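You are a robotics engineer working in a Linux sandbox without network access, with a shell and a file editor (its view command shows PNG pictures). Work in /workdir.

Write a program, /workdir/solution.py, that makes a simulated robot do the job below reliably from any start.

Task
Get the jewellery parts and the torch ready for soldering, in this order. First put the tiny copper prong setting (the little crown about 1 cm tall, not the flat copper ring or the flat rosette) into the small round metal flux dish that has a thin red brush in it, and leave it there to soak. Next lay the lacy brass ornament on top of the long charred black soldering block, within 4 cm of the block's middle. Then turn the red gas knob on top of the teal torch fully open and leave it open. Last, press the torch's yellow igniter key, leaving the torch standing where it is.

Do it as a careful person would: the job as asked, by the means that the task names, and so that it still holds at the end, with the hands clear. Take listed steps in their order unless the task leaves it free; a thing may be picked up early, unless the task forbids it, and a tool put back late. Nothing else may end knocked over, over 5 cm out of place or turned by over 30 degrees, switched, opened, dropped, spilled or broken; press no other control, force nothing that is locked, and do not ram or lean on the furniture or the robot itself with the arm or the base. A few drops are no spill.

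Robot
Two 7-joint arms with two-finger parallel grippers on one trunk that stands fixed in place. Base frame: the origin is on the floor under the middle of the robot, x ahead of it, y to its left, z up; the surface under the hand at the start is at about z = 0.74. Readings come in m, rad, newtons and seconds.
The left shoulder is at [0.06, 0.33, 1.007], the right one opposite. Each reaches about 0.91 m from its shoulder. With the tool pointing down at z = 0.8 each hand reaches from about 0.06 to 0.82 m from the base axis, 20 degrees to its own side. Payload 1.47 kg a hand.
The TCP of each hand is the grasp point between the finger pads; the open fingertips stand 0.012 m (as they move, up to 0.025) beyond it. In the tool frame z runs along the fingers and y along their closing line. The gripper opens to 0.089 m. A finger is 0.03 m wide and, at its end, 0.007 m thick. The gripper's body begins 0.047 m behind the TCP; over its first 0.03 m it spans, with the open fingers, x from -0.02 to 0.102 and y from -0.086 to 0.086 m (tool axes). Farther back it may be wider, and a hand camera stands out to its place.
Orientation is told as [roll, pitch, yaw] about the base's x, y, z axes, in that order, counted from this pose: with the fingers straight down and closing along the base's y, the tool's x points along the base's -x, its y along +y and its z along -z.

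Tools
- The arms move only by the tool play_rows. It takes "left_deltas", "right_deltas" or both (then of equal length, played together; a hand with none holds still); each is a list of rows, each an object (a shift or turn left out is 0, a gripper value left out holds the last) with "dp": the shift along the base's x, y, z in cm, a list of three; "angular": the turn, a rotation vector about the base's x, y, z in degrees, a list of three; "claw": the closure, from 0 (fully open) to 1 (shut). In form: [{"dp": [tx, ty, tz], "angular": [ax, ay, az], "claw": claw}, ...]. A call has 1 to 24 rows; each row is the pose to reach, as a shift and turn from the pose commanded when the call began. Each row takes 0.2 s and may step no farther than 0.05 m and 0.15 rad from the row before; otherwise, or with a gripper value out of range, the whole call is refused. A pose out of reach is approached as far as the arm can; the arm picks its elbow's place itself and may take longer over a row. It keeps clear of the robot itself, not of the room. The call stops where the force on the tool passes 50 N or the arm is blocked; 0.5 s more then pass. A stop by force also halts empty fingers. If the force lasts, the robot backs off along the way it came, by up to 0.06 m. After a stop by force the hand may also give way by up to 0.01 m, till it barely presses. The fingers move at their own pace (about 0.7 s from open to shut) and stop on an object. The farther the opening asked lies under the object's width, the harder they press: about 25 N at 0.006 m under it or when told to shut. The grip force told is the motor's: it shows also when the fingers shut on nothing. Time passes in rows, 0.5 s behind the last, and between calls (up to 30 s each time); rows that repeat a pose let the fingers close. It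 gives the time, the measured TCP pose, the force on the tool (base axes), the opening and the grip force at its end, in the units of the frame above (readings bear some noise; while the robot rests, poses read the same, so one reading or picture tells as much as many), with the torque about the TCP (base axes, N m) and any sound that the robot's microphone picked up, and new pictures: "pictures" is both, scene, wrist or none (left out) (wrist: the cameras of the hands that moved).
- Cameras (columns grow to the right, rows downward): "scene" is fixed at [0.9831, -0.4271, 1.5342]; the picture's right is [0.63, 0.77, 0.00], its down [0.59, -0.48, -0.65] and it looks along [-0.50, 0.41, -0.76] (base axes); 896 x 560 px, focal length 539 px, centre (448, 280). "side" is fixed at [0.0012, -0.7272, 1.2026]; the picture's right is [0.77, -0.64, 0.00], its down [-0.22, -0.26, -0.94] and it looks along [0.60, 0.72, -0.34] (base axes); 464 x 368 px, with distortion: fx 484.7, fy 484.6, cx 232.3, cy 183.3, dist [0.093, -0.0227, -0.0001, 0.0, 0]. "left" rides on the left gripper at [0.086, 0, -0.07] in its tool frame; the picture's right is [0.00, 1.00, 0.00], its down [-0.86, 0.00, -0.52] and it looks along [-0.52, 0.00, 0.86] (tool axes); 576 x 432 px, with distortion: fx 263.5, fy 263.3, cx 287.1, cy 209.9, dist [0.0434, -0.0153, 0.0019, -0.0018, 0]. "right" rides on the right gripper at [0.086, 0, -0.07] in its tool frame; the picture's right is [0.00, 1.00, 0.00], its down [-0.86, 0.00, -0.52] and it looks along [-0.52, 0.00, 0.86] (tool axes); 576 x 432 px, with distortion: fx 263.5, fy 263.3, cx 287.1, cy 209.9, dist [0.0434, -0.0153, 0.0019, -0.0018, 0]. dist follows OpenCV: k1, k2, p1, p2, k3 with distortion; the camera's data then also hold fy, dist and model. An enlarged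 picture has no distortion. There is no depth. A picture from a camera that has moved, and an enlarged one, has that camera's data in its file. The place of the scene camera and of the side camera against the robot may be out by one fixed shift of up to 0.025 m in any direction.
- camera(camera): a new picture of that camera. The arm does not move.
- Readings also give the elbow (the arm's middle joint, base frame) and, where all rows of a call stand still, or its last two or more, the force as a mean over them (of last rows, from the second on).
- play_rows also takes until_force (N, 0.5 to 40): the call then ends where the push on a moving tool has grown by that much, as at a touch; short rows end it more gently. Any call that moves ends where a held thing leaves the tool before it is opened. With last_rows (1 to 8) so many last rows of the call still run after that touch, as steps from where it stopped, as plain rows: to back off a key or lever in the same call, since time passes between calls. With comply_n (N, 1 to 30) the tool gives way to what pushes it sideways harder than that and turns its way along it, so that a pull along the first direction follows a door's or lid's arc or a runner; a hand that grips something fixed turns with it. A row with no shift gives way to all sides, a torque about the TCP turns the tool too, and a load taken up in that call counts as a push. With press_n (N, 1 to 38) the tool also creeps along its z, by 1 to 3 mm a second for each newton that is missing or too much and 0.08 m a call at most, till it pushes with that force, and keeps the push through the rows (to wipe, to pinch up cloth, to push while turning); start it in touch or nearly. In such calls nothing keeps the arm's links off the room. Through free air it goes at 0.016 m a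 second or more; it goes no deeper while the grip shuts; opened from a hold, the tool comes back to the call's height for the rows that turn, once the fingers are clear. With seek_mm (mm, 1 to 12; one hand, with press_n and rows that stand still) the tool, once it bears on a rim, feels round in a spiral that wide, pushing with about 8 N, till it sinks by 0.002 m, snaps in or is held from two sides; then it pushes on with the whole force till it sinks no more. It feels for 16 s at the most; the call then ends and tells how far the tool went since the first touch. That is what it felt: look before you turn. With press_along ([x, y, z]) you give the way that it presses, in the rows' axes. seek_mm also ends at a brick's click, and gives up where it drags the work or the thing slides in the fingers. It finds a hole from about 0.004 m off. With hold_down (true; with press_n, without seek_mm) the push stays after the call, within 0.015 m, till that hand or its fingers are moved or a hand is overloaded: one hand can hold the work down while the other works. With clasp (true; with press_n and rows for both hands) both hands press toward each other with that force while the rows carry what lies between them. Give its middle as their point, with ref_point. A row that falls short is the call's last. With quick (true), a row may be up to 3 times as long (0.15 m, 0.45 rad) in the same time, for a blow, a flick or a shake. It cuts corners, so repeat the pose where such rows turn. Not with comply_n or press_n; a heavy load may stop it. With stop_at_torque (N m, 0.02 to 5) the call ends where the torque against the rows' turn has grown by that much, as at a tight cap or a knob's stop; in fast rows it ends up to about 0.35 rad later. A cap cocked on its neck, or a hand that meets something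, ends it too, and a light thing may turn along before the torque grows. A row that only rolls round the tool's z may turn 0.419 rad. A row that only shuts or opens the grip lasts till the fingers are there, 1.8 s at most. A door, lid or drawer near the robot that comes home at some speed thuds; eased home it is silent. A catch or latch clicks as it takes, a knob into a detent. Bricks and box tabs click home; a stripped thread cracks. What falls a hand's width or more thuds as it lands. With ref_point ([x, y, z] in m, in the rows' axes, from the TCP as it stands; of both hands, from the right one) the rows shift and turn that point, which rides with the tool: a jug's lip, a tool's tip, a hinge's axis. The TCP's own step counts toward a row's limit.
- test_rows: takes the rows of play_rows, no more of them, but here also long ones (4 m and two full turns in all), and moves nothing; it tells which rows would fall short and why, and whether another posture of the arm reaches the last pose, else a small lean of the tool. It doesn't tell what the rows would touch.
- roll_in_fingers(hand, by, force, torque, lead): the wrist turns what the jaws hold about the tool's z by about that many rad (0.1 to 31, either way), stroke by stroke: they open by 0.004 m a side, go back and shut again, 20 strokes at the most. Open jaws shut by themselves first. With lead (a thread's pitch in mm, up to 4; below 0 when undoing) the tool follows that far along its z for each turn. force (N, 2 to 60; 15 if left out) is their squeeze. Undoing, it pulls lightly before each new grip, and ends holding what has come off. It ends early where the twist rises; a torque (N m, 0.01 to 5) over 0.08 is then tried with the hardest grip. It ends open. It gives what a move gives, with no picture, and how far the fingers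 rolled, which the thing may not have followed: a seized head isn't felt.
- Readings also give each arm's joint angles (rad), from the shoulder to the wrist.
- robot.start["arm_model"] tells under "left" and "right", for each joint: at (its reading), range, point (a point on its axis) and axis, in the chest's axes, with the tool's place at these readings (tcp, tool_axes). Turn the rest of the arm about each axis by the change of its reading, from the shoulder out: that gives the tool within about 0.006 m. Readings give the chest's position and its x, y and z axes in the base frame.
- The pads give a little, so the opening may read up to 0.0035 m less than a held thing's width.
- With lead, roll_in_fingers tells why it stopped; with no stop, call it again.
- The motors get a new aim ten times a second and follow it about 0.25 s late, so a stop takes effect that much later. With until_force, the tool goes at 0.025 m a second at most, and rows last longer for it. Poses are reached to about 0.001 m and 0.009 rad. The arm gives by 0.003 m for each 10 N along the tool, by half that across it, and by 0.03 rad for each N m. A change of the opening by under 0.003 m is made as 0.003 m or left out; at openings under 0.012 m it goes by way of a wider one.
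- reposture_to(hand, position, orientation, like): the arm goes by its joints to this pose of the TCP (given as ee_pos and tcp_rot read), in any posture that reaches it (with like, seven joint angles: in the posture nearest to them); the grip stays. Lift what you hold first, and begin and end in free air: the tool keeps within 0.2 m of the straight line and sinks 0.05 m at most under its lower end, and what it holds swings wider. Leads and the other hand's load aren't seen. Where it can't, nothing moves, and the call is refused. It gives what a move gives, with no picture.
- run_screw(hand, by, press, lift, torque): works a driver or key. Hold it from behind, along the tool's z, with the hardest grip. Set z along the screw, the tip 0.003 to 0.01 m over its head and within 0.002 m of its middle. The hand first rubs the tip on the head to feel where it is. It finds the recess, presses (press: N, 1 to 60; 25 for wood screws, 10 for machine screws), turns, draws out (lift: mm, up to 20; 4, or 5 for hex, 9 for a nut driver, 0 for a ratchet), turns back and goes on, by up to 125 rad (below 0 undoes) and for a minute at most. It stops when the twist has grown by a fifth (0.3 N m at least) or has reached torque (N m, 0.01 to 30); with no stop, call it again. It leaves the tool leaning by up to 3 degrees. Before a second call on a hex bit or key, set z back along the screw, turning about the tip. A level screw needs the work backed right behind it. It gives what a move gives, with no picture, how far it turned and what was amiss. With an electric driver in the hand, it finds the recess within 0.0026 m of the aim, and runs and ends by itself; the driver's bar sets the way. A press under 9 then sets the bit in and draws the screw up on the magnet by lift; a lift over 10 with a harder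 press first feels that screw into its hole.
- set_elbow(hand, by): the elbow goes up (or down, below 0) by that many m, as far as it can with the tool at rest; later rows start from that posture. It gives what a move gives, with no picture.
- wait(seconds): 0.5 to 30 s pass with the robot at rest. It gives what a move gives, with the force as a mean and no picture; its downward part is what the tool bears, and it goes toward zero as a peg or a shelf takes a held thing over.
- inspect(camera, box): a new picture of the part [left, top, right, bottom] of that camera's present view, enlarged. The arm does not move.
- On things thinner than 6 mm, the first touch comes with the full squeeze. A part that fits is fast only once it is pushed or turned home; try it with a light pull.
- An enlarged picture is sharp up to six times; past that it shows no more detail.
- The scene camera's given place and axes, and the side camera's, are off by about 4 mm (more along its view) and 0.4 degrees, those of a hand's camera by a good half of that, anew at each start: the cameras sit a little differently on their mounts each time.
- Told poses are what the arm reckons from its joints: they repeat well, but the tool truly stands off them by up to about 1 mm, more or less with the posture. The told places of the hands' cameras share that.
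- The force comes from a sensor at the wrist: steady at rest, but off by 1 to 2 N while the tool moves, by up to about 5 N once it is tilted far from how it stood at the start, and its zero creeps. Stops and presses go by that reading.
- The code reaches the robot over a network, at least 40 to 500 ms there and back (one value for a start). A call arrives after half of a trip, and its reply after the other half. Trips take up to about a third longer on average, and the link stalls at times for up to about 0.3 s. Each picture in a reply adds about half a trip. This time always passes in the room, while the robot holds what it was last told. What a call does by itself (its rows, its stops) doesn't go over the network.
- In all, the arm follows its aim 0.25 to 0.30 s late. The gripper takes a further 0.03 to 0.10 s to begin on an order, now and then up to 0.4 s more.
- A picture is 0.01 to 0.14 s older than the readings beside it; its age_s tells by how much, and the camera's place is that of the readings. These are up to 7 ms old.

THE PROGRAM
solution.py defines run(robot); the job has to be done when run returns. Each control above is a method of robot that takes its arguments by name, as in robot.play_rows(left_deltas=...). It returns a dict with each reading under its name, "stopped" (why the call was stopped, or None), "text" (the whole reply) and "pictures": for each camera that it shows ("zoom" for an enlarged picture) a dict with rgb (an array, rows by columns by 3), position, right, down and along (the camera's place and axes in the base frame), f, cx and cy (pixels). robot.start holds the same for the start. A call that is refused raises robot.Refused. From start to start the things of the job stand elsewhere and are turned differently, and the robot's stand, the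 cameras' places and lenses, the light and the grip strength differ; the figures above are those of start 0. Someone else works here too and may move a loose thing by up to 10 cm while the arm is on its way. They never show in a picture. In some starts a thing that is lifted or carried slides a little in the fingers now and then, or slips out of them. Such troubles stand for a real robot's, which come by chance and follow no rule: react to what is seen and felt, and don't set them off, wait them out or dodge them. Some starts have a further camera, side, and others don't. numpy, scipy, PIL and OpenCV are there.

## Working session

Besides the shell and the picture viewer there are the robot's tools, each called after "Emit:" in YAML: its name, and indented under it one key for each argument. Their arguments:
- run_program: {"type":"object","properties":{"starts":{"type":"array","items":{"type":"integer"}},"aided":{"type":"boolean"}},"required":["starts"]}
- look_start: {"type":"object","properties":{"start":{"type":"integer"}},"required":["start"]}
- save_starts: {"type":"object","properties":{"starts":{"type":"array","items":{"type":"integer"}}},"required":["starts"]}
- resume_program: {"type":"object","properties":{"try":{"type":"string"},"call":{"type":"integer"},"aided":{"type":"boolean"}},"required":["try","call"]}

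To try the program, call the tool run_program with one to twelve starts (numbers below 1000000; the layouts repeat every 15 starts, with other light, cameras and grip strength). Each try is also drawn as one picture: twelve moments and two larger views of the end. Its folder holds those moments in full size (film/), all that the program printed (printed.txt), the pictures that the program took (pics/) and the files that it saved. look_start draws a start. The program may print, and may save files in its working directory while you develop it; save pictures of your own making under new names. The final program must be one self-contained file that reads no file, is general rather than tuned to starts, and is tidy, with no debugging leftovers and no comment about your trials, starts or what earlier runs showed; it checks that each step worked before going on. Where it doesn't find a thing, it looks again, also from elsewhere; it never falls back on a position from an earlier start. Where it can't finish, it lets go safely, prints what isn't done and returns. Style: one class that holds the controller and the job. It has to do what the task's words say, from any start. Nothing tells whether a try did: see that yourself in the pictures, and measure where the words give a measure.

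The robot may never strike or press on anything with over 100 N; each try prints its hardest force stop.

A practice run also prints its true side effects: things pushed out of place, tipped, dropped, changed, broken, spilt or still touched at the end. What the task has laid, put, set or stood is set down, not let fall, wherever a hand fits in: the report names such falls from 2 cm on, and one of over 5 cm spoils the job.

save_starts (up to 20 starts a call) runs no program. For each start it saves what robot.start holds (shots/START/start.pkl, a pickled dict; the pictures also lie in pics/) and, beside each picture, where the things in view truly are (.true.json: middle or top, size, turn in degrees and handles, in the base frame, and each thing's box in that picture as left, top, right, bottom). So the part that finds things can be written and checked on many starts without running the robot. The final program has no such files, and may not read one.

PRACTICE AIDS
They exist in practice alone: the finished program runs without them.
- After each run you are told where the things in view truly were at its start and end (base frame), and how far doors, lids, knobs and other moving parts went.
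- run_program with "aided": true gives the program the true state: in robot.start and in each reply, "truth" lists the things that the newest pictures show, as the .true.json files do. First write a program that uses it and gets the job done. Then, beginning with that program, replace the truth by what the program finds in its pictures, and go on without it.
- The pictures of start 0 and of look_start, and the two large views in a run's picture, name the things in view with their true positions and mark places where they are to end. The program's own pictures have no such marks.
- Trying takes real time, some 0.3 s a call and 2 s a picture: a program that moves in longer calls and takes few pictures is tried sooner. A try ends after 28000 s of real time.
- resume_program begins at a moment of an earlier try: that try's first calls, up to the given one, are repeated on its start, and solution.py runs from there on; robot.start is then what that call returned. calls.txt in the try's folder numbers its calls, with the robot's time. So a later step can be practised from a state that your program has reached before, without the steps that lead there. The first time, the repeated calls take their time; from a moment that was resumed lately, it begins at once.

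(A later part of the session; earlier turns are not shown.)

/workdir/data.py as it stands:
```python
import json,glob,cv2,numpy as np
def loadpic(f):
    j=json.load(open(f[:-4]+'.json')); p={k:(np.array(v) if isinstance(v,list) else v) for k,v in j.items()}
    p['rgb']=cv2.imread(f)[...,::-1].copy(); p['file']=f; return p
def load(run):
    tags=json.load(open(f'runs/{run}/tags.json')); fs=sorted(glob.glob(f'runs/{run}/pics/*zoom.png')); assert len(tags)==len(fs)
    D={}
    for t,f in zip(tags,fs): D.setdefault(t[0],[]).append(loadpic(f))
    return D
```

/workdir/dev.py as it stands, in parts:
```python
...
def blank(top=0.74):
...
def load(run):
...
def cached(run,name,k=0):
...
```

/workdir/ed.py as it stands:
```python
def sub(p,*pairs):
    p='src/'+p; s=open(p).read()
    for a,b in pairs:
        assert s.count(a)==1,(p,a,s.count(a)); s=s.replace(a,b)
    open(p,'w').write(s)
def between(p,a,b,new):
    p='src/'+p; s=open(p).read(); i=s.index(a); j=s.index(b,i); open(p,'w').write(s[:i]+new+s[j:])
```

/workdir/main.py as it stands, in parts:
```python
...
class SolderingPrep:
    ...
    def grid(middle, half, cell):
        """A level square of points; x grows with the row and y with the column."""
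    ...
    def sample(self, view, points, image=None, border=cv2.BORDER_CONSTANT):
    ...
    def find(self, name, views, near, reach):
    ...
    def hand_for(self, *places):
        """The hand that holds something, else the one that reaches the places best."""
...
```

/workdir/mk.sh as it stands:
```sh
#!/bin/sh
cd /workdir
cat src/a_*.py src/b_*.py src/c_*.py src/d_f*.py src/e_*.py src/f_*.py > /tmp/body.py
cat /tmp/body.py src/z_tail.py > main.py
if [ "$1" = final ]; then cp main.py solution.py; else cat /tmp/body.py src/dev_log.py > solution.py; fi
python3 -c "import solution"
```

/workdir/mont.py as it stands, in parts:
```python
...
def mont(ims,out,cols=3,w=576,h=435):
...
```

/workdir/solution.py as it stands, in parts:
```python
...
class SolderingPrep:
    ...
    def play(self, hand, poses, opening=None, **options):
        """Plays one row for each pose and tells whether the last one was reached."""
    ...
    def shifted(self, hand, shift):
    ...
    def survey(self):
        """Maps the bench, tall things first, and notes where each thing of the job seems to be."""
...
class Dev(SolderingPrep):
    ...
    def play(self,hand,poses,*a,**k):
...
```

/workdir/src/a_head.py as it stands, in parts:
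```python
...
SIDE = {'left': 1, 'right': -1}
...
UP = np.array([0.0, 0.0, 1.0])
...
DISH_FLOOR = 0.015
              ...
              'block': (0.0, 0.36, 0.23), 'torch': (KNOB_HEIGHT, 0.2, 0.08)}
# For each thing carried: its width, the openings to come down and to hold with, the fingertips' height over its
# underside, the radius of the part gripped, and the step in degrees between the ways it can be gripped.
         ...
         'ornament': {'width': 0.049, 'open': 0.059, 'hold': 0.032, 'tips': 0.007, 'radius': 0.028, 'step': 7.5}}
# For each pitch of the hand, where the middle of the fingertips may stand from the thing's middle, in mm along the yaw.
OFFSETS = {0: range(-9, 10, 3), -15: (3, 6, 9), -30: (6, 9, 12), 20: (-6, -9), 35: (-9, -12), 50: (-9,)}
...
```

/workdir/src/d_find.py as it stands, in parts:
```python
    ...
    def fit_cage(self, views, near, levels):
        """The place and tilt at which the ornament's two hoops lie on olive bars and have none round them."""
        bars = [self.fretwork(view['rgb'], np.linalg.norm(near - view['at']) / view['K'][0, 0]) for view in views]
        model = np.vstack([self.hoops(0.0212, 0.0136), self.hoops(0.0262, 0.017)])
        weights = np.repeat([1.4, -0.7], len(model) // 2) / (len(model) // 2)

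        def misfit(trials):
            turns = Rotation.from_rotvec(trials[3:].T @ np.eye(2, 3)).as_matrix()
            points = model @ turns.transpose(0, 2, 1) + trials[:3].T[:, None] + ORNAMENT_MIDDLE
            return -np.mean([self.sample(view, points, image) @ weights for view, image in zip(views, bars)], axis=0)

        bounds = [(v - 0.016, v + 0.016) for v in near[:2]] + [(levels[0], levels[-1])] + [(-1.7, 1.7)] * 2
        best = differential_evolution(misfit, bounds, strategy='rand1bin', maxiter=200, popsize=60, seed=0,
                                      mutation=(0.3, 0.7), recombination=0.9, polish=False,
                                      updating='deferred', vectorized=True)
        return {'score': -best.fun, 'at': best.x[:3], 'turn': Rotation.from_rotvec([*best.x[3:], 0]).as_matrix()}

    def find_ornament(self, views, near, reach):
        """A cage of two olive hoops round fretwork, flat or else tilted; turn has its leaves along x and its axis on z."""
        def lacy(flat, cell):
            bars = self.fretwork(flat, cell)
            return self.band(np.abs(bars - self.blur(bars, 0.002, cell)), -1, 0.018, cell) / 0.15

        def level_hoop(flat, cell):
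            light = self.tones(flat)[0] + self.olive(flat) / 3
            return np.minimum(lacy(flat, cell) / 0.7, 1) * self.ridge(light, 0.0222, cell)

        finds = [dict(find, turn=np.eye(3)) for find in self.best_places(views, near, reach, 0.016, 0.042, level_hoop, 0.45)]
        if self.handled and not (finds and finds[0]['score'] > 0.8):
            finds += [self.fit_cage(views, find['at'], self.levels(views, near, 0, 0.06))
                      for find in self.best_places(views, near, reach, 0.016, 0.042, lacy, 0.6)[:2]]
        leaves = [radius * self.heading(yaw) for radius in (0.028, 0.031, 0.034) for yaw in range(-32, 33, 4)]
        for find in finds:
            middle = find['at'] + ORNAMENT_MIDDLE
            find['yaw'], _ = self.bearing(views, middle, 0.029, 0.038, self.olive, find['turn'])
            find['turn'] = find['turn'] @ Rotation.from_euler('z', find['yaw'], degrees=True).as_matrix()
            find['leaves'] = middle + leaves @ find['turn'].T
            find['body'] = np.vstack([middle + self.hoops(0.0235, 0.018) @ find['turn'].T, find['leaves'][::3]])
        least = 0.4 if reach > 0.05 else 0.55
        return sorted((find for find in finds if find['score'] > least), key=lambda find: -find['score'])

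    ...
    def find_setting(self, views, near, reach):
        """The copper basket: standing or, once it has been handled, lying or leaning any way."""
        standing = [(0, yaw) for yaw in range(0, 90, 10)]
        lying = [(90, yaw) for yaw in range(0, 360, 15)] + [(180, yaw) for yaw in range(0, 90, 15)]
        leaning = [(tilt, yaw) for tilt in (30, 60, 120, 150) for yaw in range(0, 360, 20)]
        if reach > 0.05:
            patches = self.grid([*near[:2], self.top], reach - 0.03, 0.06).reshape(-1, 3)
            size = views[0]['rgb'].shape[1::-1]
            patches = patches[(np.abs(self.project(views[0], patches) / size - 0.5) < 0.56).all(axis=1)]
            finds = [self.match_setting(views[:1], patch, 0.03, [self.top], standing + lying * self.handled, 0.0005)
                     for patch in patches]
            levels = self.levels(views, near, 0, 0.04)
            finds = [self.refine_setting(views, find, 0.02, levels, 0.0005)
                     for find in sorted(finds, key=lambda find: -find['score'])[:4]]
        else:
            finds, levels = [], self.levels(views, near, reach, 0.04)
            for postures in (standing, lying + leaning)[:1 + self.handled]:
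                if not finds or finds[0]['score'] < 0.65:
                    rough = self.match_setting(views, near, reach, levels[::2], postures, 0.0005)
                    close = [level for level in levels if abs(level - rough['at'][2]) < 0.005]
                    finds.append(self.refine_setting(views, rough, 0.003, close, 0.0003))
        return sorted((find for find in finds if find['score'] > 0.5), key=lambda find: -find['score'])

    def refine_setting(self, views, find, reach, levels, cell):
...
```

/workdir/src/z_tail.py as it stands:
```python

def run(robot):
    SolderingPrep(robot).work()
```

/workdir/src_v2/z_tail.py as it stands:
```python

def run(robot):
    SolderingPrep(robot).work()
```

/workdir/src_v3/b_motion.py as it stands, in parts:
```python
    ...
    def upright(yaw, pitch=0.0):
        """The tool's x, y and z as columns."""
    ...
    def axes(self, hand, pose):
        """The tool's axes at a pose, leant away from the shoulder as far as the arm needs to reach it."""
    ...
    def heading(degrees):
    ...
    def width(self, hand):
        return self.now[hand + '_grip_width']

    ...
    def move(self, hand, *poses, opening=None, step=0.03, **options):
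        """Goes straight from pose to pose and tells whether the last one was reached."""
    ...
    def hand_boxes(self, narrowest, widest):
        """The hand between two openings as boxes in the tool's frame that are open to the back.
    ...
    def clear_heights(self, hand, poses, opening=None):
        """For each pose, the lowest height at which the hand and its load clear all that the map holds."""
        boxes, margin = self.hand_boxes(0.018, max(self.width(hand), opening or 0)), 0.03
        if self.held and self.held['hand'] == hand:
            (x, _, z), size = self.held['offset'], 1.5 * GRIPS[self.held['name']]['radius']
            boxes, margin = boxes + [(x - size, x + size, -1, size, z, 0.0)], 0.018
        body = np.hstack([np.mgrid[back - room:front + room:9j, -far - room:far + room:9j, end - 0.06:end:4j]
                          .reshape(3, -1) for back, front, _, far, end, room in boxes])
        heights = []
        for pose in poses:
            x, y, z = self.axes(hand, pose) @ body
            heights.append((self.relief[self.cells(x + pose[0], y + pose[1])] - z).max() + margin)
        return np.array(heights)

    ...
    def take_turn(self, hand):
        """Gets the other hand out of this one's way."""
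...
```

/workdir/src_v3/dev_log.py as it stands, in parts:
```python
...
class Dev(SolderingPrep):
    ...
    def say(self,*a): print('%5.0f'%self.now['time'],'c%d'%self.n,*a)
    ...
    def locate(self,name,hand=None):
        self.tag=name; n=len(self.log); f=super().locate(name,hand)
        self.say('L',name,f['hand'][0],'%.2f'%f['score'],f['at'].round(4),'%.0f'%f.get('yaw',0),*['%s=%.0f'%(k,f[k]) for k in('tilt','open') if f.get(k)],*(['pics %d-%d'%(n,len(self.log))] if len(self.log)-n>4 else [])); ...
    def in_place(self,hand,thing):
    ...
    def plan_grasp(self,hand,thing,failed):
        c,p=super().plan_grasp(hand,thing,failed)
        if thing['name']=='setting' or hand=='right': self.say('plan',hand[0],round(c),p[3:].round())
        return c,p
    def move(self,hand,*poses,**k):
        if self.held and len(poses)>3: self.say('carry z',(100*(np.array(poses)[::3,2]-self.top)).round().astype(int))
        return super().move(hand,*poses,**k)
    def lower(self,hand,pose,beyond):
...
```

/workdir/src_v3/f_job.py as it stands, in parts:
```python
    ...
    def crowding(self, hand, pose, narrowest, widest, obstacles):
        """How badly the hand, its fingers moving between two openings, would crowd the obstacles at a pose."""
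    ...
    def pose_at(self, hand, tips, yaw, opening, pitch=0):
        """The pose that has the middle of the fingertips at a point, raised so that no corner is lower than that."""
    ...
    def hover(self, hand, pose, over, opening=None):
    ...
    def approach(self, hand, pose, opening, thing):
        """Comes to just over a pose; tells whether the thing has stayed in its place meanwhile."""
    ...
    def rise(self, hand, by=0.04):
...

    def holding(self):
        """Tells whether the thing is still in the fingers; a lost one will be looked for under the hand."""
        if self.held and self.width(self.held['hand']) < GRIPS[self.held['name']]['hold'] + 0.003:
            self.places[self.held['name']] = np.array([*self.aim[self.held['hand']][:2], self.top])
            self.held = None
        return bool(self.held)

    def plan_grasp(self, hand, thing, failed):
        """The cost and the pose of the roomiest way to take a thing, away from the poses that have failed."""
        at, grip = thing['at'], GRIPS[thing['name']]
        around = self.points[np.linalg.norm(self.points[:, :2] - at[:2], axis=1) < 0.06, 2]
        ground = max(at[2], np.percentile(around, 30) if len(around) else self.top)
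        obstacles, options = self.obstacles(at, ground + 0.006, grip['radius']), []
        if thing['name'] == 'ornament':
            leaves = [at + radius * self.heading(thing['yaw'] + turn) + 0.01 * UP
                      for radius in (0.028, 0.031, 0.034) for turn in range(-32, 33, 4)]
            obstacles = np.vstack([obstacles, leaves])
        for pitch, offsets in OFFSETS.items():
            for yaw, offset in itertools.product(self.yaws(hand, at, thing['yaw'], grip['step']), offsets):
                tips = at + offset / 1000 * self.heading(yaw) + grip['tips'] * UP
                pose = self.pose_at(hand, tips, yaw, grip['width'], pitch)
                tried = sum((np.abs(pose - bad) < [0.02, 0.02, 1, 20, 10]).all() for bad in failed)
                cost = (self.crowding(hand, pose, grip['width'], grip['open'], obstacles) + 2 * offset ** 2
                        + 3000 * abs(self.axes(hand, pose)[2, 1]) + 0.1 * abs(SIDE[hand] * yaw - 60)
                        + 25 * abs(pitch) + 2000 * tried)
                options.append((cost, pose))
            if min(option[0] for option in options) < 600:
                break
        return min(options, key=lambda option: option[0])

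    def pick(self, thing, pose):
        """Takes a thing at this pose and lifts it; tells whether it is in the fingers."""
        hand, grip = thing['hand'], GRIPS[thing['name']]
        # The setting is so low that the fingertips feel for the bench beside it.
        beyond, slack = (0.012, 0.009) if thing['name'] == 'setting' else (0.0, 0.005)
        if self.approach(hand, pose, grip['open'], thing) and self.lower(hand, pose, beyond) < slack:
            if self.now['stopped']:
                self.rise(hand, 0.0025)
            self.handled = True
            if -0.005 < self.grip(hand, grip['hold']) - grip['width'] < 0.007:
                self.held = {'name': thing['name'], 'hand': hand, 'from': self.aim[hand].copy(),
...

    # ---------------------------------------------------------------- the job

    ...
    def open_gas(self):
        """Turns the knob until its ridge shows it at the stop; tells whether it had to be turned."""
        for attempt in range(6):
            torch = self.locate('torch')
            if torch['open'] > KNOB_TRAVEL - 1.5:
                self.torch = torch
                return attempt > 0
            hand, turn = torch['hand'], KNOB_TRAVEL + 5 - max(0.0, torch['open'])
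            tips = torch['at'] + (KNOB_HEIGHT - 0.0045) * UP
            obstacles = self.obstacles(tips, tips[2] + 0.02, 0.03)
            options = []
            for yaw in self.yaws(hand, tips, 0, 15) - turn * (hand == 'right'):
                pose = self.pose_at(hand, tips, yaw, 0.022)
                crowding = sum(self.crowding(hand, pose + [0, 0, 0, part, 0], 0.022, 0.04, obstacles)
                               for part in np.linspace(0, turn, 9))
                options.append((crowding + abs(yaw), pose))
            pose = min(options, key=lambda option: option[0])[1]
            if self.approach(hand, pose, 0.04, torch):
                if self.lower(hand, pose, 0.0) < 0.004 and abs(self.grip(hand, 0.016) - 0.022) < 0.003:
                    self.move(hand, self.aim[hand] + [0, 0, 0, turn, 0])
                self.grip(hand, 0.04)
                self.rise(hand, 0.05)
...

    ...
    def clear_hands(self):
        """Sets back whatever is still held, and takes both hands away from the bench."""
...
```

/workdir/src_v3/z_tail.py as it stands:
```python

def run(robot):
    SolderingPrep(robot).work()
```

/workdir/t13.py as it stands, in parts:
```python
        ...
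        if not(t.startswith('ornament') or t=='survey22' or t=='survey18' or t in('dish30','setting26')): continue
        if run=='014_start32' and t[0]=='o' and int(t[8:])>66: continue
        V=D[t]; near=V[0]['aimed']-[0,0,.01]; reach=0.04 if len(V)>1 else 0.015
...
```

```bash
cd /workdir; python3 - <<'EOF'
from ed import *
sub('d_find.py',("0.016, 0.042, lacy, 0.6)","0.016, 0.042, lacy, 0.8)"),
("""        return sorted((find for find in finds if find['score'] > 0.5), key=lambda find: -find['score'])
""","""        finds = [dict(find, turn=np.eye(3), leaves=np.empty((0, 3)), body=find['at'][None]) for find in finds]
        return sorted((find for find in finds if find['score'] > 0.5), key=lambda find: -find['score'])
"""))
between('a_head.py',"# For each thing carried","# For each pitch",'''# For each thing carried: its width and height, the fingertips' height over its underside, the radius of the part
# gripped, the step in degrees between the ways to grip it, and how far off the planned height it may touch down.
GRIPS = {'setting': {'width': 0.011, 'height': 0.01, 'tips': 0.0025, 'radius': 0.011, 'step': 90, 'slack': 0.009},
         'ornament': {'width': 0.049, 'height': 0.018, 'tips': 0.007, 'radius': 0.028, 'step': 7.5, 'slack': 0.016}}
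FINGER_ROOM = 0.011  # how much wider than a thing the fingers come down
SQUEEZE = 0.003  # the opening asked for to hold a thing
''')
between('b_motion.py',"        boxes, margin = self.hand_boxes(0.018","        heights = []",'''        boxes, margin = self.hand_boxes(0.018, max(self.width(hand), opening or 0)), 0.03
        body = np.hstack([np.mgrid[back - room:front + room:9j, -far - room:far + room:9j, end - 0.06:end:4j]
                          .reshape(3, -1) for back, front, _, far, end, room in boxes])
        if self.held and self.held['hand'] == hand:
            body, margin = np.hstack([body, self.held['body'].T]), 0.018
''')
between('f_job.py',"    def holding(self):","    # ---------------------------------------------------------------- the job",'''    def holding(self):
        """Tells whether the thing is still in the fingers; a lost one will be looked for under the hand."""
        if self.held and self.width(self.held['hand']) < 2 * SQUEEZE:
            self.places[self.held['name']] = np.array([*self.aim[self.held['hand']][:2], self.top])
            self.held = None
        return bool(self.held)

    def plan_grasp(self, hand, thing, failed):
        """The cost, the pose and the width of the roomiest way to take a thing, away from poses that have failed."""
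        at, axis, grip, options = thing['at'], thing['turn'][:, 2], GRIPS[thing['name']], []
        around = self.points[np.linalg.norm(self.points[:, :2] - at[:2], axis=1) < 0.06, 2]
        ground = max(at[2], np.percentile(around, 30) if len(around) else self.top)
        obstacles = np.vstack([self.obstacles(at, ground + 0.006, grip['radius']), thing['leaves']])
        yaws, raises = self.yaws(hand, at, thing['yaw'], grip['step']), (0,) if abs(axis[2]) > 0.9 else (0, 6, 12)
        for pitch, offsets in OFFSETS.items():
            for yaw, offset, higher in itertools.product(yaws, offsets, raises):
                tips = at + offset / 1000 * self.heading(yaw) + (grip['tips'] + higher / 1000) * UP
                skew = abs(self.axes(hand, np.array([*tips + 0.02 * UP, yaw, pitch]))[:, 1] @ axis)
                width = grip['width'] * np.sqrt(1 - skew ** 2) + grip['height'] * skew
                pose = self.pose_at(hand, tips, yaw, width, pitch)
                tried = sum((np.abs(pose - bad) < [0.02, 0.02, 1, 20, 10]).all() for bad in failed)
                cost = (self.crowding(hand, pose, width, width + FINGER_ROOM, obstacles) + 2 * offset ** 2
                        + 8 * higher ** 2 + 3000 * skew + 0.1 * abs(SIDE[hand] * yaw - 60) + 25 * abs(pitch)
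                        + 2000 * tried)
                options.append((cost, pose, width))
            if min(option[0] for option in options) < 600:
                break
        return min(options, key=lambda option: option[0])

    def pick(self, thing, pose, width):
        """Takes a thing of this width at this pose and lifts it; tells whether it is in the fingers."""
        hand = thing['hand']
        self.take_turn(hand)
        # The setting is so low that the fingertips feel for the bench beside it.
        beyond, slack = (0.012, 0.009) if thing['name'] == 'setting' else (0.0, 0.005)
        if self.approach(hand, pose, width + FINGER_ROOM, thing) and self.lower(hand, pose, beyond) < slack:
            if self.now['stopped']:
                self.rise(hand, 0.0025)
            self.handled = True
            if 2 * SQUEEZE < self.grip(hand, SQUEEZE) < width + 0.007:
                self.held = {'name': thing['name'], 'hand': hand, 'from': self.aim[hand].copy(),
                             'body': (thing['body'] - self.aim[hand][:3]) @ self.tool[hand],
                             'turn': self.tool[hand].T @ thing['turn'], 'level': thing['at'][2]}
                self.rise(hand, 0.025)
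                return self.holding()
            self.grip(hand, width + FINGER_ROOM)
        self.rise(hand, 0.05)
        return False

    def spots_in_dish(self, hand, dish):
        """Spots for the held setting, costed by how high the wall or the brush would keep the hand."""
        # A setting taken from the bench tells its height better than the look at the dish does.
        sink = self.held['level'] - dish['at'][2]
        sink *= abs(sink) < 0.009
        floor = dish['at'] + (DISH_FLOOR + sink) * UP
        wall = [floor + radius * self.heading(yaw) + 1.3 * (radius - 0.022) * UP
                for radius in np.arange(0.023, 0.033, 0.001) for yaw in range(0, 360, 5)]
        inside = np.vstack([wall, dish['brush'] + (0.0015 + sink) * UP])
        for at, yaw in itertools.product(self.grid(floor, 0.009, 0.0015).reshape(-1, 3), self.yaws(hand, floor, 0, 10)):
            x, y, z = ((inside - at) @ self.upright(yaw)).T
            under_fingers = (np.abs(x + self.held['body'][0, 0]) < 0.0165) & (np.abs(np.abs(y) - 0.01) < 0.006)
            under_setting = np.maximum(np.abs(x), np.abs(y)) < 0.008
            kept_up = -min(z[under_fingers].min(initial=0) + 0.0025, 2 * z[under_setting].min(initial=0))
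            yield np.array([*at, yaw, self.held['from'][4]]), 100000 * kept_up

    def spots_on_block(self, hand, block):
        """Spots for the held ornament, cheapest where it is level and its leaves, or its tilt, lie along the block."""
        across = self.heading(block['yaw'] + 90)
        for yaw, pitch in itertools.product(self.yaws(hand, block['at'], 0, 7.5), OFFSETS):
            spot = np.array([*block['at'], yaw, pitch])
            leaves, _, axis = (self.axes(hand, spot + [0, 0, 0.025, 0, 0]) @ self.held['turn']).T
            yield spot, 3000 * np.arccos(abs(axis[2])) + 1000 * abs(leaves @ across) + 2000 * abs(axis @ across)

    def plan_release(self, place):
        """The pose at which the held thing stands where it belongs."""
        hand, options = self.held['hand'], []
        if place['name'] == 'dish':
            spots, obstacles = self.spots_in_dish(hand, place), self.obstacles(place['at'], place['at'][2] + 0.02, 0.04)
        else:
            spots, obstacles = self.spots_on_block(hand, place), self.obstacles(place['at'], place['at'][2] + 0.012)
        for spot, cost in sorted(spots, key=lambda spot: spot[1]):
            if options and cost > min(option[0] for option in options):
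                break
            body = self.held['body'] @ self.axes(hand, spot + [0, 0, 0.025, 0, 0]).T
            pose = spot - [*body[:, :2].mean(axis=0), body[:, 2].min(), 0, 0]
            cost += self.crowding(hand, pose, self.width(hand), self.width(hand) + 0.006, obstacles)
            options.append((cost + 0.1 * abs(pose[3] - self.aim[hand][3]), pose))
        return min(options, key=lambda option: option[0])[1]

    def release(self):
        hand, self.held = self.held['hand'], None
        self.rise(hand, 0.0015)
        self.grip(hand, self.width(hand) + 0.006)
        self.rise(hand, 0.05)

    def put(self, place):
        """Sets the held thing down by feel; tells whether it went where it belongs."""
        name, hand = self.held['name'], self.held['hand']
        for _ in range(4):
            pose = self.plan_release(place)
            arrived = self.hover(hand, pose, 0.04)
            if not self.holding():
                return False
            if arrived and (place['name'] == 'block' or self.in_place(hand, place)):
                over = self.lower(hand, pose, GRIPS[name]['slack'])
                if not self.holding():
                    return False
                if self.now['stopped'] and over < GRIPS[name]['slack']:
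                    under = self.aim[hand][:3] + self.held['body'] @ self.tool[hand].T
                    self.places[name] = np.array([*under[:, :2].mean(axis=0), under[:, 2].min()])
                    self.release()
                    return True
                self.rise(hand, 0.06)
            place = self.locate(place['name'], hand)
            if not self.holding():
                return False
        raise RuntimeError(f'the {name} could not be set down on the {place["name"]}')

    def transfer(self, name, goal, within, heights):
        """Takes a thing to its goal until a fresh look shows it near the goal's middle and at the right height."""
        failed, set_down = [], False
        hand = self.hand_for(*[self.places.get(key, np.array([0.5, 0, 0])) for key in (name, goal)])
        for _ in range(12):
            # The two arms reckon a little differently, so each one does fine work from its own measurements.
            thing = self.locate(name, None if set_down else hand)
            place = self.locate(goal, thing['hand'] if goal == 'dish' else None)
            *aside, over = thing['at'] - place['at']
            if set_down and np.hypot(*aside) < within and heights[0] < over < heights[1]:
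                return
            plans = {}
            for side in SIDE:
                stretch = max(self.stretch(side, thing['at']), self.stretch(side, place['at']))
                cost, *grasp = self.plan_grasp(side, thing, failed)
                plans[side] = (cost + 300 * (side != thing['hand']) + 1e6 * max(0.0, stretch - 0.78), *grasp)
            hand, set_down = min(plans, key=lambda side: plans[side][0]), False
            if hand == thing['hand']:
                picked = self.pick(thing, *plans[hand][1:])
                failed += [plans[hand][1]] * (not picked)
                set_down = picked and self.put(place)
        raise RuntimeError(f'the {name} did not get to the {goal}')

''')
sub('f_job.py',("self.move(hand, self.aim[hand] + [0, 0, 0, turn, 0])","self.move(hand, self.aim[hand] + [0, 0, 0, turn, 0], press_n=8)"))
sub('dev_log.py',("c,p=super().plan_grasp(hand,thing,failed)","c,p,w=super().plan_grasp(hand,thing,failed)"),("return c,p","return c,p,w"),
("if thing['name']=='setting' or hand=='right': self.say('plan',hand[0],round(c),p[3:].round())","if hand==thing['hand']: self.say('plan',hand[0],round(c),p[3:].round(),'w%.3f'%w)"),
("*['%s=%.0f'","*(['TILT %.0f'%np.degrees(np.arccos(abs(f['turn'][2,2]))),f['turn'][:,2].round(2)] if 'turn' in f and f['turn'][2,2]<.9999 else []),*['%s=%.0f'"),
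("        if self.held and len(poses)>3: self.say('carry z',(100*(np.array(poses)[::3,2]-self.top)).round().astype(int))\n",""),
("    def move(self,hand,*poses,**k):\n        return super().move(hand,*poses,**k)\n",""))
EOF
./mk.sh; cat > t14.py <<'EOF'
from dev import *
np.set_printoptions(suppress=True,linewidth=170)
for run,k in(('014_start32',0),('014_start32',1),('013_start37',0)):
    b,V=cached(run,'ornament',k); b.handled=True
    th=dict(b.find('ornament',V,V[0]['aimed']-[0,0,.01],0.04)[0],name='ornament',hand='right')
    blk=dict(at=np.array([.489-.05*(run=='013_start37'),.217,b.top+.034]),yaw=-81,name='block')
    print(run,th['at'].round(3),th['turn'].T[[0,2]].round(2).tolist())
    for hand in ('right','left')[:1+k]:
        t=time.time(); c,pose,w=b.plan_grasp(hand,th,[]); print('  ',hand,round(c),pose.round(3),round(w,3),round(time.time()-t,1))
        b.now={hand+'_grip_width':w}; b.aim={hand:pose+[0,0,.025,0,0]}; T=b.axes(hand,pose)
        b.held={'name':'ornament','hand':hand,'from':pose,'body':(th['body']-pose[:3])@T,'level':th['at'][2],'turn':T.T@th['turn']}
        rel=b.plan_release(blk); print('    release',rel.round(3),(b.axes(hand,rel)@b.held['turn']).T[[0,2]].round(2).tolist())
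        def mv(hand,*poses,**k):
            P=np.array(poses); print('    lift',(100*(P[::2,2]-pose[2])).round().astype(int))
        b.move=mv; b.hover(hand,rel,0.04); b.held=None
EOF
python3 t14.py
```

```text
014_start32 [ 0.754 -0.251  0.736] [[-0.19, -0.98, 0.0], [0.0, 0.0, 1.0]]
   right 1186 [  0.75   -0.247   0.77  -48.65  -30.   ] 0.049 0.3
    release [  0.481   0.223   0.808  -7.5   -30.   ] [[0.5, -0.87, -0.0], [0.0, -0.0, 1.0]]
    lift [4 5 5 5 5 5 7 7 7 7 9 9 7 6 6 6]
014_start32 [0.518 0.038 0.764] [[-0.42, -0.55, -0.72], [0.02, -0.8, 0.6]]
   right 1603 [   0.519    0.04     0.799 -114.303    0.   ] 0.052 0.9
    release [  0.481   0.233   0.816 -75.    -30.   ] [[0.16, -0.87, -0.47], [0.27, -0.42, 0.86]]
    lift [10  9  7  5  5  5  5  4]
   left 1598 [ 0.519  0.04   0.799 65.697  0.   ] 0.052 0.8
    release [  0.483   0.244   0.805 105.     50.   ] [[0.1, -0.99, 0.05], [0.34, 0.09, 0.94]]
    lift [10 10  7  5  4  4  4  3]
013_start37 [ 0.702 -0.252  0.738] [[-0.21, -0.98, 0.0], [0.0, 0.0, 1.0]]
   right 1889 [   0.709   -0.246    0.768 -139.411    0.   ] 0.049 0.3
    release [   0.443    0.23     0.804 -120.       0.   ] [[0.13, -0.99, 0.0], [0.0, 0.0, 1.0]]
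    lift [ 5  5  5  5  5  5  5  5  9  9  9 11 12 11  6  6  6  8]/workdir/main.py:875: RuntimeWarning: invalid value encountered in arccos
  yield spot, 3000 * np.arccos(abs(axis[2])) + 1000 * abs(leaves @ across) + 2000 * abs(axis @ across)
```

```bash
cd /workdir; python3 - <<'EOF'
from ed import *
sub('f_job.py',("""            yield spot, 3000 * np.arccos(abs(axis[2])) + 1000""","""            tilt = np.arctan2(np.hypot(*axis[:2]), abs(axis[2]))
            yield spot, 3000 * tilt + 1000"""))
EOF
cat > src/dev_drop.py <<'EOF'

class Drop(Dev):
    def move(self,hand,*poses,**k):
        if self.held and len(poses)>5 and self.drops.get(self.held['name'],0)>0:
            self.drops[self.held['name']]-=1
            n=int(len(poses)*self.rng.uniform(*self.span)); n=min(max(n,1),len(poses)-3)
            P=np.array(poses,float); P[1:,2]+=self.rng.uniform(0,0.02)
            super().move(hand,*P[:n]); w=self.width(hand)
            if w>0.006:
                super().move(hand,*P[n:n+2],opening=w+0.012); self.say('DROP',self.held['name'],(self.aim[hand][:3]-[0,0,self.top]).round(3))
                self.play(hand,[self.shifted(hand,0.02*UP)]*3,SQUEEZE)
            return False
        return super().move(hand,*poses,**k)
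    def work(self):
        self.survey(); self.handled=True
        try:
            for name,step in(('setting',self.soak_setting),('ornament',self.lay_ornament)):
                if name in self.drops: step()
            self.say('DONE')
        except RuntimeError as e: self.say('FAILED',e)
        self.clear_hands()
def run(robot):
    np.set_printoptions(suppress=True)
    b=Drop(robot); b.rng=np.random.default_rng(); b.drops=DROPS; b.span=SPAN
    try: b.work()
    finally: json.dump(dict(log=b.log,top=b.top),open('tags.json','w'))
EOF
./mk.sh; cat src/dev_drop.py >> solution.py; echo "DROPS={'ornament':3}; SPAN=(0.2,0.75)" >> solution.py; python3 -c "import solution"
```

```text
(no output)
```

Emit:
run_program:
  starts: [2,3,6,8]

```text
start 2: the program ran to its end; ended at 358 s after 209 calls; force stops 0; side effects: wire was pushed out of place; wire was pushed out of place; wire was pushed out of place; picture: runs/015_start2/film.png
truly, at the start (base frame, m): copper prong setting middle [0.574, -0.05, 0.744], turned -144.0 degrees; flux dish middle [0.39, 0.064, 0.755], turned -90.0 degrees; brass filigree ornament middle [0.753, -0.26, 0.749], turned -98.0 degrees; charred soldering block middle [0.486, 0.218, 0.761], turned -90.0 degrees; torch gas knob middle [0.62, 0.04, 0.901], turned to 0.0 degrees (shut 0.0, open 120.0); torch igniter key middle [0.593, 0.04, 0.871], slid to -0.0 (shut 0.0, open 0.005); chain nose pliers handle middle [0.384, -0.117, 0.745], turned to 0.0 degrees (shut 0.0, open 35.0); chain nose pliers middle [0.412, -0.116, 0.745], turned -90.0 degrees; flux brush middle [0.387, 0.086, 0.768], turned -91.0 degrees; round wooden block middle [0.453, 0.025, 0.781], turned -90.0 degrees; bent copper strip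 middle [0.446, -0.149, 0.74], turned -90.0 degrees; copper halo ring middle [0.385, -0.028, 0.741], turned -90.0 degrees; steel binding wire middle [0.441, -0.06, 0.74], turned -90.0 degrees; brass square middle [0.466, -0.194, 0.74], turned -90.0 degrees; bright copper wire middle [0.462, -0.214, 0.742], turned -90.0 degrees; bright copper wire middle [0.491, -0.189, 0.741], turned -90.0 degrees
truly, at the end (base frame, m): copper prong setting middle [0.574, -0.05, 0.744], turned -144.0 degrees; flux dish middle [0.39, 0.064, 0.755], turned -90.0 degrees; brass filigree ornament middle [0.489, 0.22, 0.782], turned -77.0 degrees; charred soldering block middle [0.486, 0.218, 0.761], turned -90.0 degrees; torch gas knob middle [0.62, 0.04, 0.901], turned to 0.0 degrees (shut 0.0, open 120.0); torch igniter key middle [0.593, 0.04, 0.871], slid to -0.0 (shut 0.0, open 0.005); phone middle [0.483, -0.481, 0.794], turned -132.0 degrees; small plastic disc middle [0.41, -0.409, 0.742], turned -90.0 degrees; phone stand middle [0.46, -0.458, 0.77], turned -132.0 degrees; brass shanked ball burr middle [0.429, -0.337, 0.742], turned -90.0 degrees; rusty chasing punch middle [0.444, -0.292, 0.746], turned -90.0 degrees; red wire coil middle [0.51, -0.341, 0.759], turned -90.0 degrees; brass sheet middle [0.498, -0.344, 0.74], turned -90.0 degrees
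truly, parts that move: torch gas knob turns from 0 (shut) to 120 (open) degrees: 0 at the start, 0 to 0 on the way, 0 at the end; torch igniter key slides from 0 (shut) to 5 (open) mm: -0 at the start, -0 to -0 on the way, -0 at the end; chain nose pliers handle turns from 0 (shut) to 35 (open) degrees: 0 at the start, 0 to 0 on the way, 0 at the end; soldering tweezers leaf turns from 0 (shut) to 2 (open) degrees: -0 at the start, -0 to -0 on the way, -0 at the end; blue lined tool drawer slides from 0 (shut) to 330 (open) mm: 0 at the start, 0 to 0 on the way, 0 at the end
  119 c68 L ornament r 0.95 [ 0.7555 -0.253   0.7327] -102
  136 c78 L block l 0.80 [0.4853 0.2193 0.7725] -81
  136 c78 plan r 1467 [-49. -30.] w0.049
  155 c85 lower [  0.754  -0.251   0.767 -49.241 -30.   ] over 0.0016 touch F 0.1
  157 c87 grip 0.003 -> 0.0491
  163 c90 DROP ornament [ 0.553 -0.104  0.107]
  173 c99 L ornament r 0.90 [ 0.5882 -0.1057  0.7347] -80
  188 c109 L block l 0.81 [0.4862 0.2182 0.7725] -81
  188 c109 plan r 170 [-43.   0.] w0.049
  208 c117 lower [  0.584  -0.102   0.765 -42.66    0.   ] over -0.0001  F -0.1
  210 c118 grip 0.003 -> 0.0488
  216 c121 DROP ornament [0.486 0.094 0.122]
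  224 c130 L ornament r 0.94 [0.4965 0.0626 0.7667] -100
  241 c140 L block l 0.77 [0.4857 0.217  0.7729] -81
  241 c140 plan r 1882 [-123.   20.] w0.049
  259 c148 lower [   0.496    0.061    0.8   -122.678   20.   ] over -0.0000  F -0.2
  260 c149 grip 0.003 -> 0.0491
  264 c152 DROP ornament [0.494 0.132 0.118]
  276 c161 L ornament r 0.98 [0.4965 0.1048 0.7667] -94
  292 c171 L block l 0.76 [0.4872 0.22   0.7726] -81
  292 c171 plan r 1934 [-101.    0.] w0.049
  310 c179 lower [   0.498    0.114    0.797 -101.056    0.   ] over -0.0002  F -0.6
  312 c180 grip 0.003 -> 0.0488
  321 c184 lower [  0.486   0.235   0.802 -90.      0.   ] over -0.0041 touch F 0.3
  342 c197 L ornament l 0.98 [0.4871 0.228  0.7687] -79
  351 c205 L block l 0.78 [0.4888 0.2195 0.7703] -81
  351 c205 DONE

start 3: the program ran to its end; ended at 336 s after 209 calls; force stops 0; side effects: none; picture: runs/015_start3/film.png
truly, at the start (base frame, m): copper prong setting middle [0.461, 0.012, 0.744], turned -76.0 degrees; flux dish middle [0.34, 0.064, 0.755], turned -90.0 degrees; brass filigree ornament middle [0.703, -0.26, 0.749], turned -98.0 degrees; charred soldering block middle [0.436, 0.218, 0.761], turned -90.0 degrees; torch gas knob middle [0.57, 0.04, 0.901], turned to 0.0 degrees (shut 0.0, open 120.0); torch igniter key middle [0.543, 0.04, 0.871], slid to -0.0 (shut 0.0, open 0.005); clay crucible middle [0.455, -0.232, 0.754], turned -98.0 degrees; bright copper wire middle [0.441, -0.189, 0.741], turned -90.0 degrees; brass square middle [0.416, -0.194, 0.74], turned -90.0 degrees; bent copper strip middle [0.396, -0.149, 0.74], turned -90.0 degrees; bright copper wire middle [0.412, -0.214, 0.742], turned -90.0 degrees; thick copper wire middle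 [0.422, -0.219, 0.741], turned -90.0 degrees; chain nose pliers middle [0.362, -0.116, 0.745], turned -90.0 degrees; pumice stone middle [0.51, -0.214, 0.748], turned -70.0 degrees; dapping punch middle [0.534, -0.169, 0.75], turned -90.0 degrees; rotary handpiece middle [0.504, -0.256, 0.753], turned -90.0 degrees
truly, at the end (base frame, m): copper prong setting middle [0.454, 0.021, 0.744], turned -62.0 degrees; flux dish middle [0.34, 0.064, 0.755], turned -90.0 degrees; brass filigree ornament middle [0.439, 0.22, 0.782], turned -75.0 degrees; charred soldering block middle [0.436, 0.218, 0.761], turned -90.0 degrees; torch gas knob middle [0.57, 0.04, 0.901], turned to 0.0 degrees (shut 0.0, open 120.0); torch igniter key middle [0.543, 0.04, 0.871], slid to -0.0 (shut 0.0, open 0.005); phone middle [0.433, -0.481, 0.794], turned -132.0 degrees; small plastic disc middle [0.36, -0.409, 0.742], turned -90.0 degrees; phone stand middle [0.41, -0.458, 0.77], turned -132.0 degrees; brass shanked ball burr middle [0.379, -0.337, 0.742], turned -90.0 degrees; rusty chasing punch middle [0.394, -0.292, 0.746], turned -90.0 degrees; balled tissue middle [0.479, -0.4, 0.749]; red wire coil middle [0.46, -0.341, 0.759], turned -90.0 degrees; brass sheet middle [0.448, -0.344, 0.74], turned -90.0 degrees; brass sheet middle [0.481, -0.332, 0.74], turned -90.0 degrees
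truly, parts that move: torch gas knob turns from 0 (shut) to 120 (open) degrees: 0 at the start, 0 to 0 on the way, 0 at the end; torch igniter key slides from 0 (shut) to 5 (open) mm: -0 at the start, -0 to -0 on the way, -0 at the end; soldering tweezers leaf turns from 0 (shut) to 2 (open) degrees: -0 at the start, -0 to -0 on the way, -0 at the end; blue lined tool drawer slides from 0 (shut) to 330 (open) mm: 0 at the start, 0 to 0 on the way, 0 at the end; chain nose pliers handle turns from 0 (shut) to 35 (open) degrees: 0 at the start, 0 to 0 on the way, 0 at the end
  112 c68 L ornament r 0.95 [ 0.7055 -0.2525  0.7377] -101
  128 c78 L block l 0.85 [0.4364 0.2177 0.775 ] -81
  128 c78 plan r 1358 [-49. -30.] w0.049
  145 c85 lower [  0.702  -0.248   0.772 -48.839 -30.   ] over 0.0002  F -0.5
  146 c86 grip 0.003 -> 0.0491
  153 c89 ['heard: thud'] w 0.0616
  153 c89 DROP ornament [0.467 0.021 0.131]
  160 c98 L ornament r 0.91 [0.4819 0.0039 0.7377] -59
  176 c108 L block l 0.84 [0.4359 0.2202 0.7745] -81
  176 c108 plan r 2466 [-59.  50.] w0.049
  197 c117 lower [  0.486  -0.003   0.771 -59.427  50.   ] over 0.0003  F 0.4
  198 c118 grip 0.003 -> 0.0484
  203 c121 ['heard: thud'] w 0.0605
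  203 c121 DROP ornament [0.453 0.084 0.185]
  212 c130 L ornament r 0.96 [0.4509 0.0668 0.7717] -78
  226 c140 L block l 0.83 [0.4363 0.2197 0.7756] -80
  226 c140 plan r 246 [-101.    0.] w0.049
  243 c148 lower [   0.452    0.073    0.802 -100.967    0.   ] over 0.0001  F -0.2
  245 c149 grip 0.003 -> 0.0491
  249 c152 DROP ornament [0.449 0.152 0.111]
  259 c161 L ornament r 0.99 [0.4481 0.1125 0.7697] -85
  275 c171 L block l 0.83 [0.4374 0.22   0.7744] -80
  275 c171 plan r 620 [-70. -15.] w0.049
  291 c179 lower [  0.447   0.115   0.803 -70.299 -15.   ] over -0.0001  F -0.4
  293 c180 grip 0.003 -> 0.0484
  302 c184 lower [  0.436   0.228   0.807 -67.5   -15.   ] over -0.0046 touch F -0.1
  320 c197 L ornament l 0.98 [0.4356 0.2282 0.7717] -77
  329 c205 L block l 0.83 [0.4375 0.2219 0.7748] 100
  329 c205 DONE

start 6: the program ran to its end; ended at 322 s after 207 calls; force stops 0; side effects: none; picture: runs/015_start6/film.png
truly, at the start (base frame, m): copper prong setting middle [0.455, -0.002, 0.744], turned -34.0 degrees; flux dish middle [0.34, 0.064, 0.755], turned -90.0 degrees; brass filigree ornament middle [0.703, -0.26, 0.749], turned -98.0 degrees; charred soldering block middle [0.436, 0.218, 0.761], turned -90.0 degrees; torch gas knob middle [0.57, 0.04, 0.901], turned to 0.0 degrees (shut 0.0, open 120.0); torch igniter key middle [0.543, 0.04, 0.871], slid to -0.0 (shut 0.0, open 0.005); sooted clay tile middle [0.389, 0.224, 0.744], turned -90.0 degrees; flux brush middle [0.337, 0.086, 0.768], turned -91.0 degrees; butane torch middle [0.585, 0.04, 0.818], turned -90.0 degrees; broken black tile middle [0.487, 0.248, 0.744], turned -90.0 degrees; round wooden block middle [0.403, 0.025, 0.781], turned -90.0 degrees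; clay crucible middle [0.455, -0.232, 0.754], turned -98.0 degrees; bright copper wire middle [0.441, -0.189, 0.741], turned -90.0 degrees; bright copper wire middle [0.412, -0.214, 0.742], turned -90.0 degrees; brass square middle [0.416, -0.194, 0.74], turned -90.0 degrees; thick copper wire middle [0.422, -0.219, 0.741], turned -90.0 degrees
truly, at the end (base frame, m): copper prong setting middle [0.455, -0.002, 0.744], turned -34.0 degrees; flux dish middle [0.34, 0.064, 0.755], turned -90.0 degrees; brass filigree ornament middle [0.443, 0.212, 0.782], turned -57.0 degrees; charred soldering block middle [0.436, 0.218, 0.761], turned -90.0 degrees; torch gas knob middle [0.57, 0.04, 0.901], turned to 0.0 degrees (shut 0.0, open 120.0); torch igniter key middle [0.543, 0.04, 0.871], slid to -0.0 (shut 0.0, open 0.005); phone middle [0.433, -0.481, 0.794], turned -132.0 degrees; small plastic disc middle [0.36, -0.409, 0.742], turned -90.0 degrees; phone stand middle [0.41, -0.458, 0.77], turned -132.0 degrees; brass shanked ball burr middle [0.379, -0.337, 0.742], turned -90.0 degrees; rusty chasing punch middle [0.394, -0.292, 0.746], turned -90.0 degrees; balled tissue middle [0.479, -0.4, 0.749]; red wire coil middle [0.46, -0.341, 0.759], turned -90.0 degrees; brass sheet middle [0.448, -0.344, 0.74], turned -90.0 degrees; brass sheet middle [0.481, -0.332, 0.74], turned -90.0 degrees
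truly, parts that move: torch gas knob turns from 0 (shut) to 120 (open) degrees: 0 at the start, 0 to 0 on the way, 0 at the end; torch igniter key slides from 0 (shut) to 5 (open) mm: -0 at the start, -0 to -0 on the way, -0 at the end; soldering tweezers leaf turns from 0 (shut) to 2 (open) degrees: -0 at the start, -0 to -0 on the way, -0 at the end; blue lined tool drawer slides from 0 (shut) to 330 (open) mm: 0 at the start, 0 to 0 on the way, 0 at the end; chain nose pliers handle turns from 0 (shut) to 35 (open) degrees: 0 at the start, 0 to 0 on the way, 0 at the end
  108 c68 L ornament r 0.95 [ 0.704  -0.252   0.7382] -102
  122 c78 L block l 0.73 [0.4422 0.2137 0.7695] -81
  122 c78 plan r 1782 [-139.    0.] w0.049
  139 c86 lower [   0.711   -0.246    0.768 -139.394    0.   ] over 0.0003  F 0.4
  140 c87 grip 0.003 -> 0.0490
  148 c90 DROP ornament [ 0.484 -0.056  0.121]
  158 c99 L ornament r 0.73 [ 0.4475 -0.075   0.7402] -106
  175 c109 L block l 0.75 [0.4418 0.215  0.7703] -81
  175 c109 plan r 249 [-84.   0.] w0.049
  191 c117 lower [  0.447  -0.069   0.77  -83.894   0.   ] over 0.0001  F 0.2
  192 c118 grip 0.003 -> 0.0486
  198 c121 DROP ornament [0.44  0.111 0.106]
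  205 c130 L ornament r 0.99 [0.4498 0.0799 0.7742] -72
  222 c140 L block l 0.75 [0.442  0.213  0.7706] -81
  222 c140 plan r 759 [-12. -15.] w0.049
  238 c147 lower [  0.447   0.081   0.807 -11.922 -15.   ] over 0.0002  F -0.1
  239 c148 grip 0.003 -> 0.0490
  243 c151 DROP ornament [0.441 0.205 0.119]
  249 c160 L ornament r 0.98 [0.4423 0.1909 0.7742] -104
  266 c170 L block l 0.76 [0.441  0.2134 0.7709] -81
  266 c170 plan r 784 [-37. -15.] w0.049
  283 c177 lower [  0.44    0.193   0.807 -36.804 -15.   ] over 0.0004  F -0.4
  284 c178 grip 0.003 -> 0.0490
  292 c182 lower [  0.435   0.218   0.805   7.5   -15.   ] over 0.0035 touch F 0.1
  309 c195 L ornament l 0.99 [0.4411 0.2184 0.7682] -59
  316 c203 L block l 0.68 [0.4418 0.2163 0.7697] -81
  316 c203 DONE

start 8: the program ran to its end; ended at 422 s after 251 calls; force stops 0; side effects: none; picture: runs/015_start8/film.png
truly, at the start (base frame, m): copper prong setting middle [0.571, -0.035, 0.744], turned -85.0 degrees; flux dish middle [0.39, 0.064, 0.755], turned -90.0 degrees; brass filigree ornament middle [0.753, -0.26, 0.749], turned -98.0 degrees; charred soldering block middle [0.486, 0.218, 0.761], turned -90.0 degrees; torch gas knob middle [0.62, 0.04, 0.901], turned to 0.0 degrees (shut 0.0, open 120.0); torch igniter key middle [0.593, 0.04, 0.871], slid to -0.0 (shut 0.0, open 0.005); chain nose pliers middle [0.412, -0.116, 0.745], turned -90.0 degrees; bent copper strip middle [0.446, -0.149, 0.74], turned -90.0 degrees; chain nose pliers handle middle [0.384, -0.117, 0.745], turned to 0.0 degrees (shut 0.0, open 35.0); brass square middle [0.466, -0.194, 0.74], turned -90.0 degrees; clay crucible middle [0.505, -0.232, 0.754], turned -98.0 degrees; bright copper wire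 middle [0.462, -0.214, 0.742], turned -90.0 degrees; bright copper wire middle [0.491, -0.189, 0.741], turned -90.0 degrees; flux brush middle [0.387, 0.086, 0.768], turned -91.0 degrees; sooted clay tile middle [0.439, 0.224, 0.744], turned -90.0 degrees; thick copper wire middle [0.472, -0.219, 0.741], turned -90.0 degrees
truly, at the end (base frame, m): copper prong setting middle [0.614, -0.043, 0.744], turned 38.0 degrees; flux dish middle [0.39, 0.064, 0.755], turned -90.0 degrees; brass filigree ornament middle [0.478, 0.234, 0.782], turned -25.0 degrees; charred soldering block middle [0.486, 0.218, 0.761], turned -90.0 degrees; torch gas knob middle [0.62, 0.04, 0.901], turned to 0.0 degrees (shut 0.0, open 120.0); torch igniter key middle [0.593, 0.04, 0.871], slid to -0.0 (shut 0.0, open 0.005); phone middle [0.483, -0.481, 0.794], turned -132.0 degrees; small plastic disc middle [0.41, -0.409, 0.742], turned -90.0 degrees; phone stand middle [0.46, -0.458, 0.77], turned -132.0 degrees; brass shanked ball burr middle [0.429, -0.337, 0.742], turned -90.0 degrees; rusty chasing punch middle [0.444, -0.292, 0.746], turned -90.0 degrees; red wire coil middle [0.51, -0.341, 0.759], turned -90.0 degrees; brass sheet middle [0.498, -0.344, 0.74], turned -90.0 degrees; balled tissue middle [0.529, -0.4, 0.749]
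truly, parts that move: torch gas knob turns from 0 (shut) to 120 (open) degrees: 0 at the start, 0 to 0 on the way, 0 at the end; torch igniter key slides from 0 (shut) to 5 (open) mm: -0 at the start, -0 to -0 on the way, -0 at the end; chain nose pliers handle turns from 0 (shut) to 35 (open) degrees: 0 at the start, 0 to 0 on the way, 0 at the end; soldering tweezers leaf turns from 0 (shut) to 2 (open) degrees: -0 at the start, -0 to -0 on the way, -0 at the end; blue lined tool drawer slides from 0 (shut) to 330 (open) mm: 0 at the start, 0 to 0 on the way, 0 at the end
  111 c68 L ornament r 0.90 [ 0.7565 -0.254   0.7337] -102
  126 c78 L block l 0.71 [0.4826 0.2178 0.7739] -81
  126 c78 plan r 1670 [-117.   35.] w0.049
  143 c86 lower [   0.756   -0.255    0.768 -116.941   35.   ] over 0.0001  F 1.3
  145 c87 grip 0.003 -> 0.0490
  151 c90 DROP ornament [ 0.529 -0.04   0.127]
  161 c99 L ornament r 0.80 [ 0.5082 -0.0267  0.7337] -10
  179 c109 L block l 0.77 [0.4837 0.2218 0.7729] -81
  179 c109 plan r 815 [-48.  20.] w0.049
  197 c117 lower [  0.507  -0.026   0.767 -47.858  20.   ] over 0.0000  F 0.5
  199 c118 grip 0.003 -> 0.0490
  203 c121 DROP ornament [0.495 0.021 0.139]
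  249 c150 L ornament r 0.61 [ 0.5708 -0.0087  0.7379] -56 TILT 8 [-0.15 -0.01  0.99] pics 46-58
  266 c160 L block l 0.74 [0.4824 0.2224 0.7751] 100
  266 c160 plan r 1126 [-176.   20.] w0.049
  290 c170 lower [   0.569   -0.009    0.771 -175.739   20.   ] over 0.0000  F 1.5
  292 c171 grip 0.003 -> 0.0456
  298 c174 DROP ornament [0.519 0.107 0.17 ]
  342 c203 L ornament r 0.68 [0.548  0.0593 0.7611] 0 TILT 59 [ 0.85 -0.12  0.51] pics 64-76
  359 c213 L block l 0.75 [0.4825 0.2219 0.773 ] 100
  359 c213 plan r 1118 [ -7. -15.] w0.049
  376 c221 lower [  0.545   0.06    0.8    -7.492 -15.   ] over -0.0003  F 0.5
  378 c222 grip 0.003 -> 0.0445
  388 c226 lower [  0.473   0.23    0.828 -67.5   -30.   ] over 0.0004 touch F 0.7
  406 c239 L ornament l 0.88 [0.4703 0.2376 0.7753] -23 TILT 8 [-0.12 -0.07  0.99]
  416 c247 L block l 0.68 [0.4846 0.2228 0.773 ] -80
  416 c247 DONE
```

```bash
cd /workdir; cat > t8.py <<'EOF'
from dev import *
b=blank()
def top(v,at,half,z=0.741):
    return b.sample(v,b.grid([*at,z],half,half/220))[...,::-1].copy()
D,J=load('015_start2'); print(list(D)[7:])
ims=[top(D['survey22'][0],(.58,-.08),.12)]
T=[t for t in D if t.startswith('ornament')]
ims+=[top(D[T[1]][0],(.58,-.08),.12), top(D[[t for t in D if t.startswith('hover')][2]][0],(.58,-.08),.12), top(D[T[2]][0],(.58,-.08),.12)]
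D,J=load('015_start8'); T=[t for t in D if t.startswith('ornament')]; print(T)
for t in (T[4],T[7],T[8]): ims.append(D[t][0]['rgb'][...,::-1])
ims.append(cv2.imread(sorted(glob.glob('runs/015_start2/film/*'))[-1]))
mont(ims,'v/a.png',4,441,441)
EOF
python3 t8.py
```

```text
['ornament26', 'block30', 'hoverornament34', 'ornament35', 'block39', 'hoverornament43', 'hoverornament44', 'ornament45', 'block49', 'hoverornament53', 'hoverornament54', 'ornament55', 'block59', 'hoverornament63', 'hoverornament64', 'ornament65', 'block69']
['ornament26', 'ornament36', 'ornament46', 'ornament50', 'ornament54', 'ornament64', 'ornament68', 'ornament72', 'ornament82']
```

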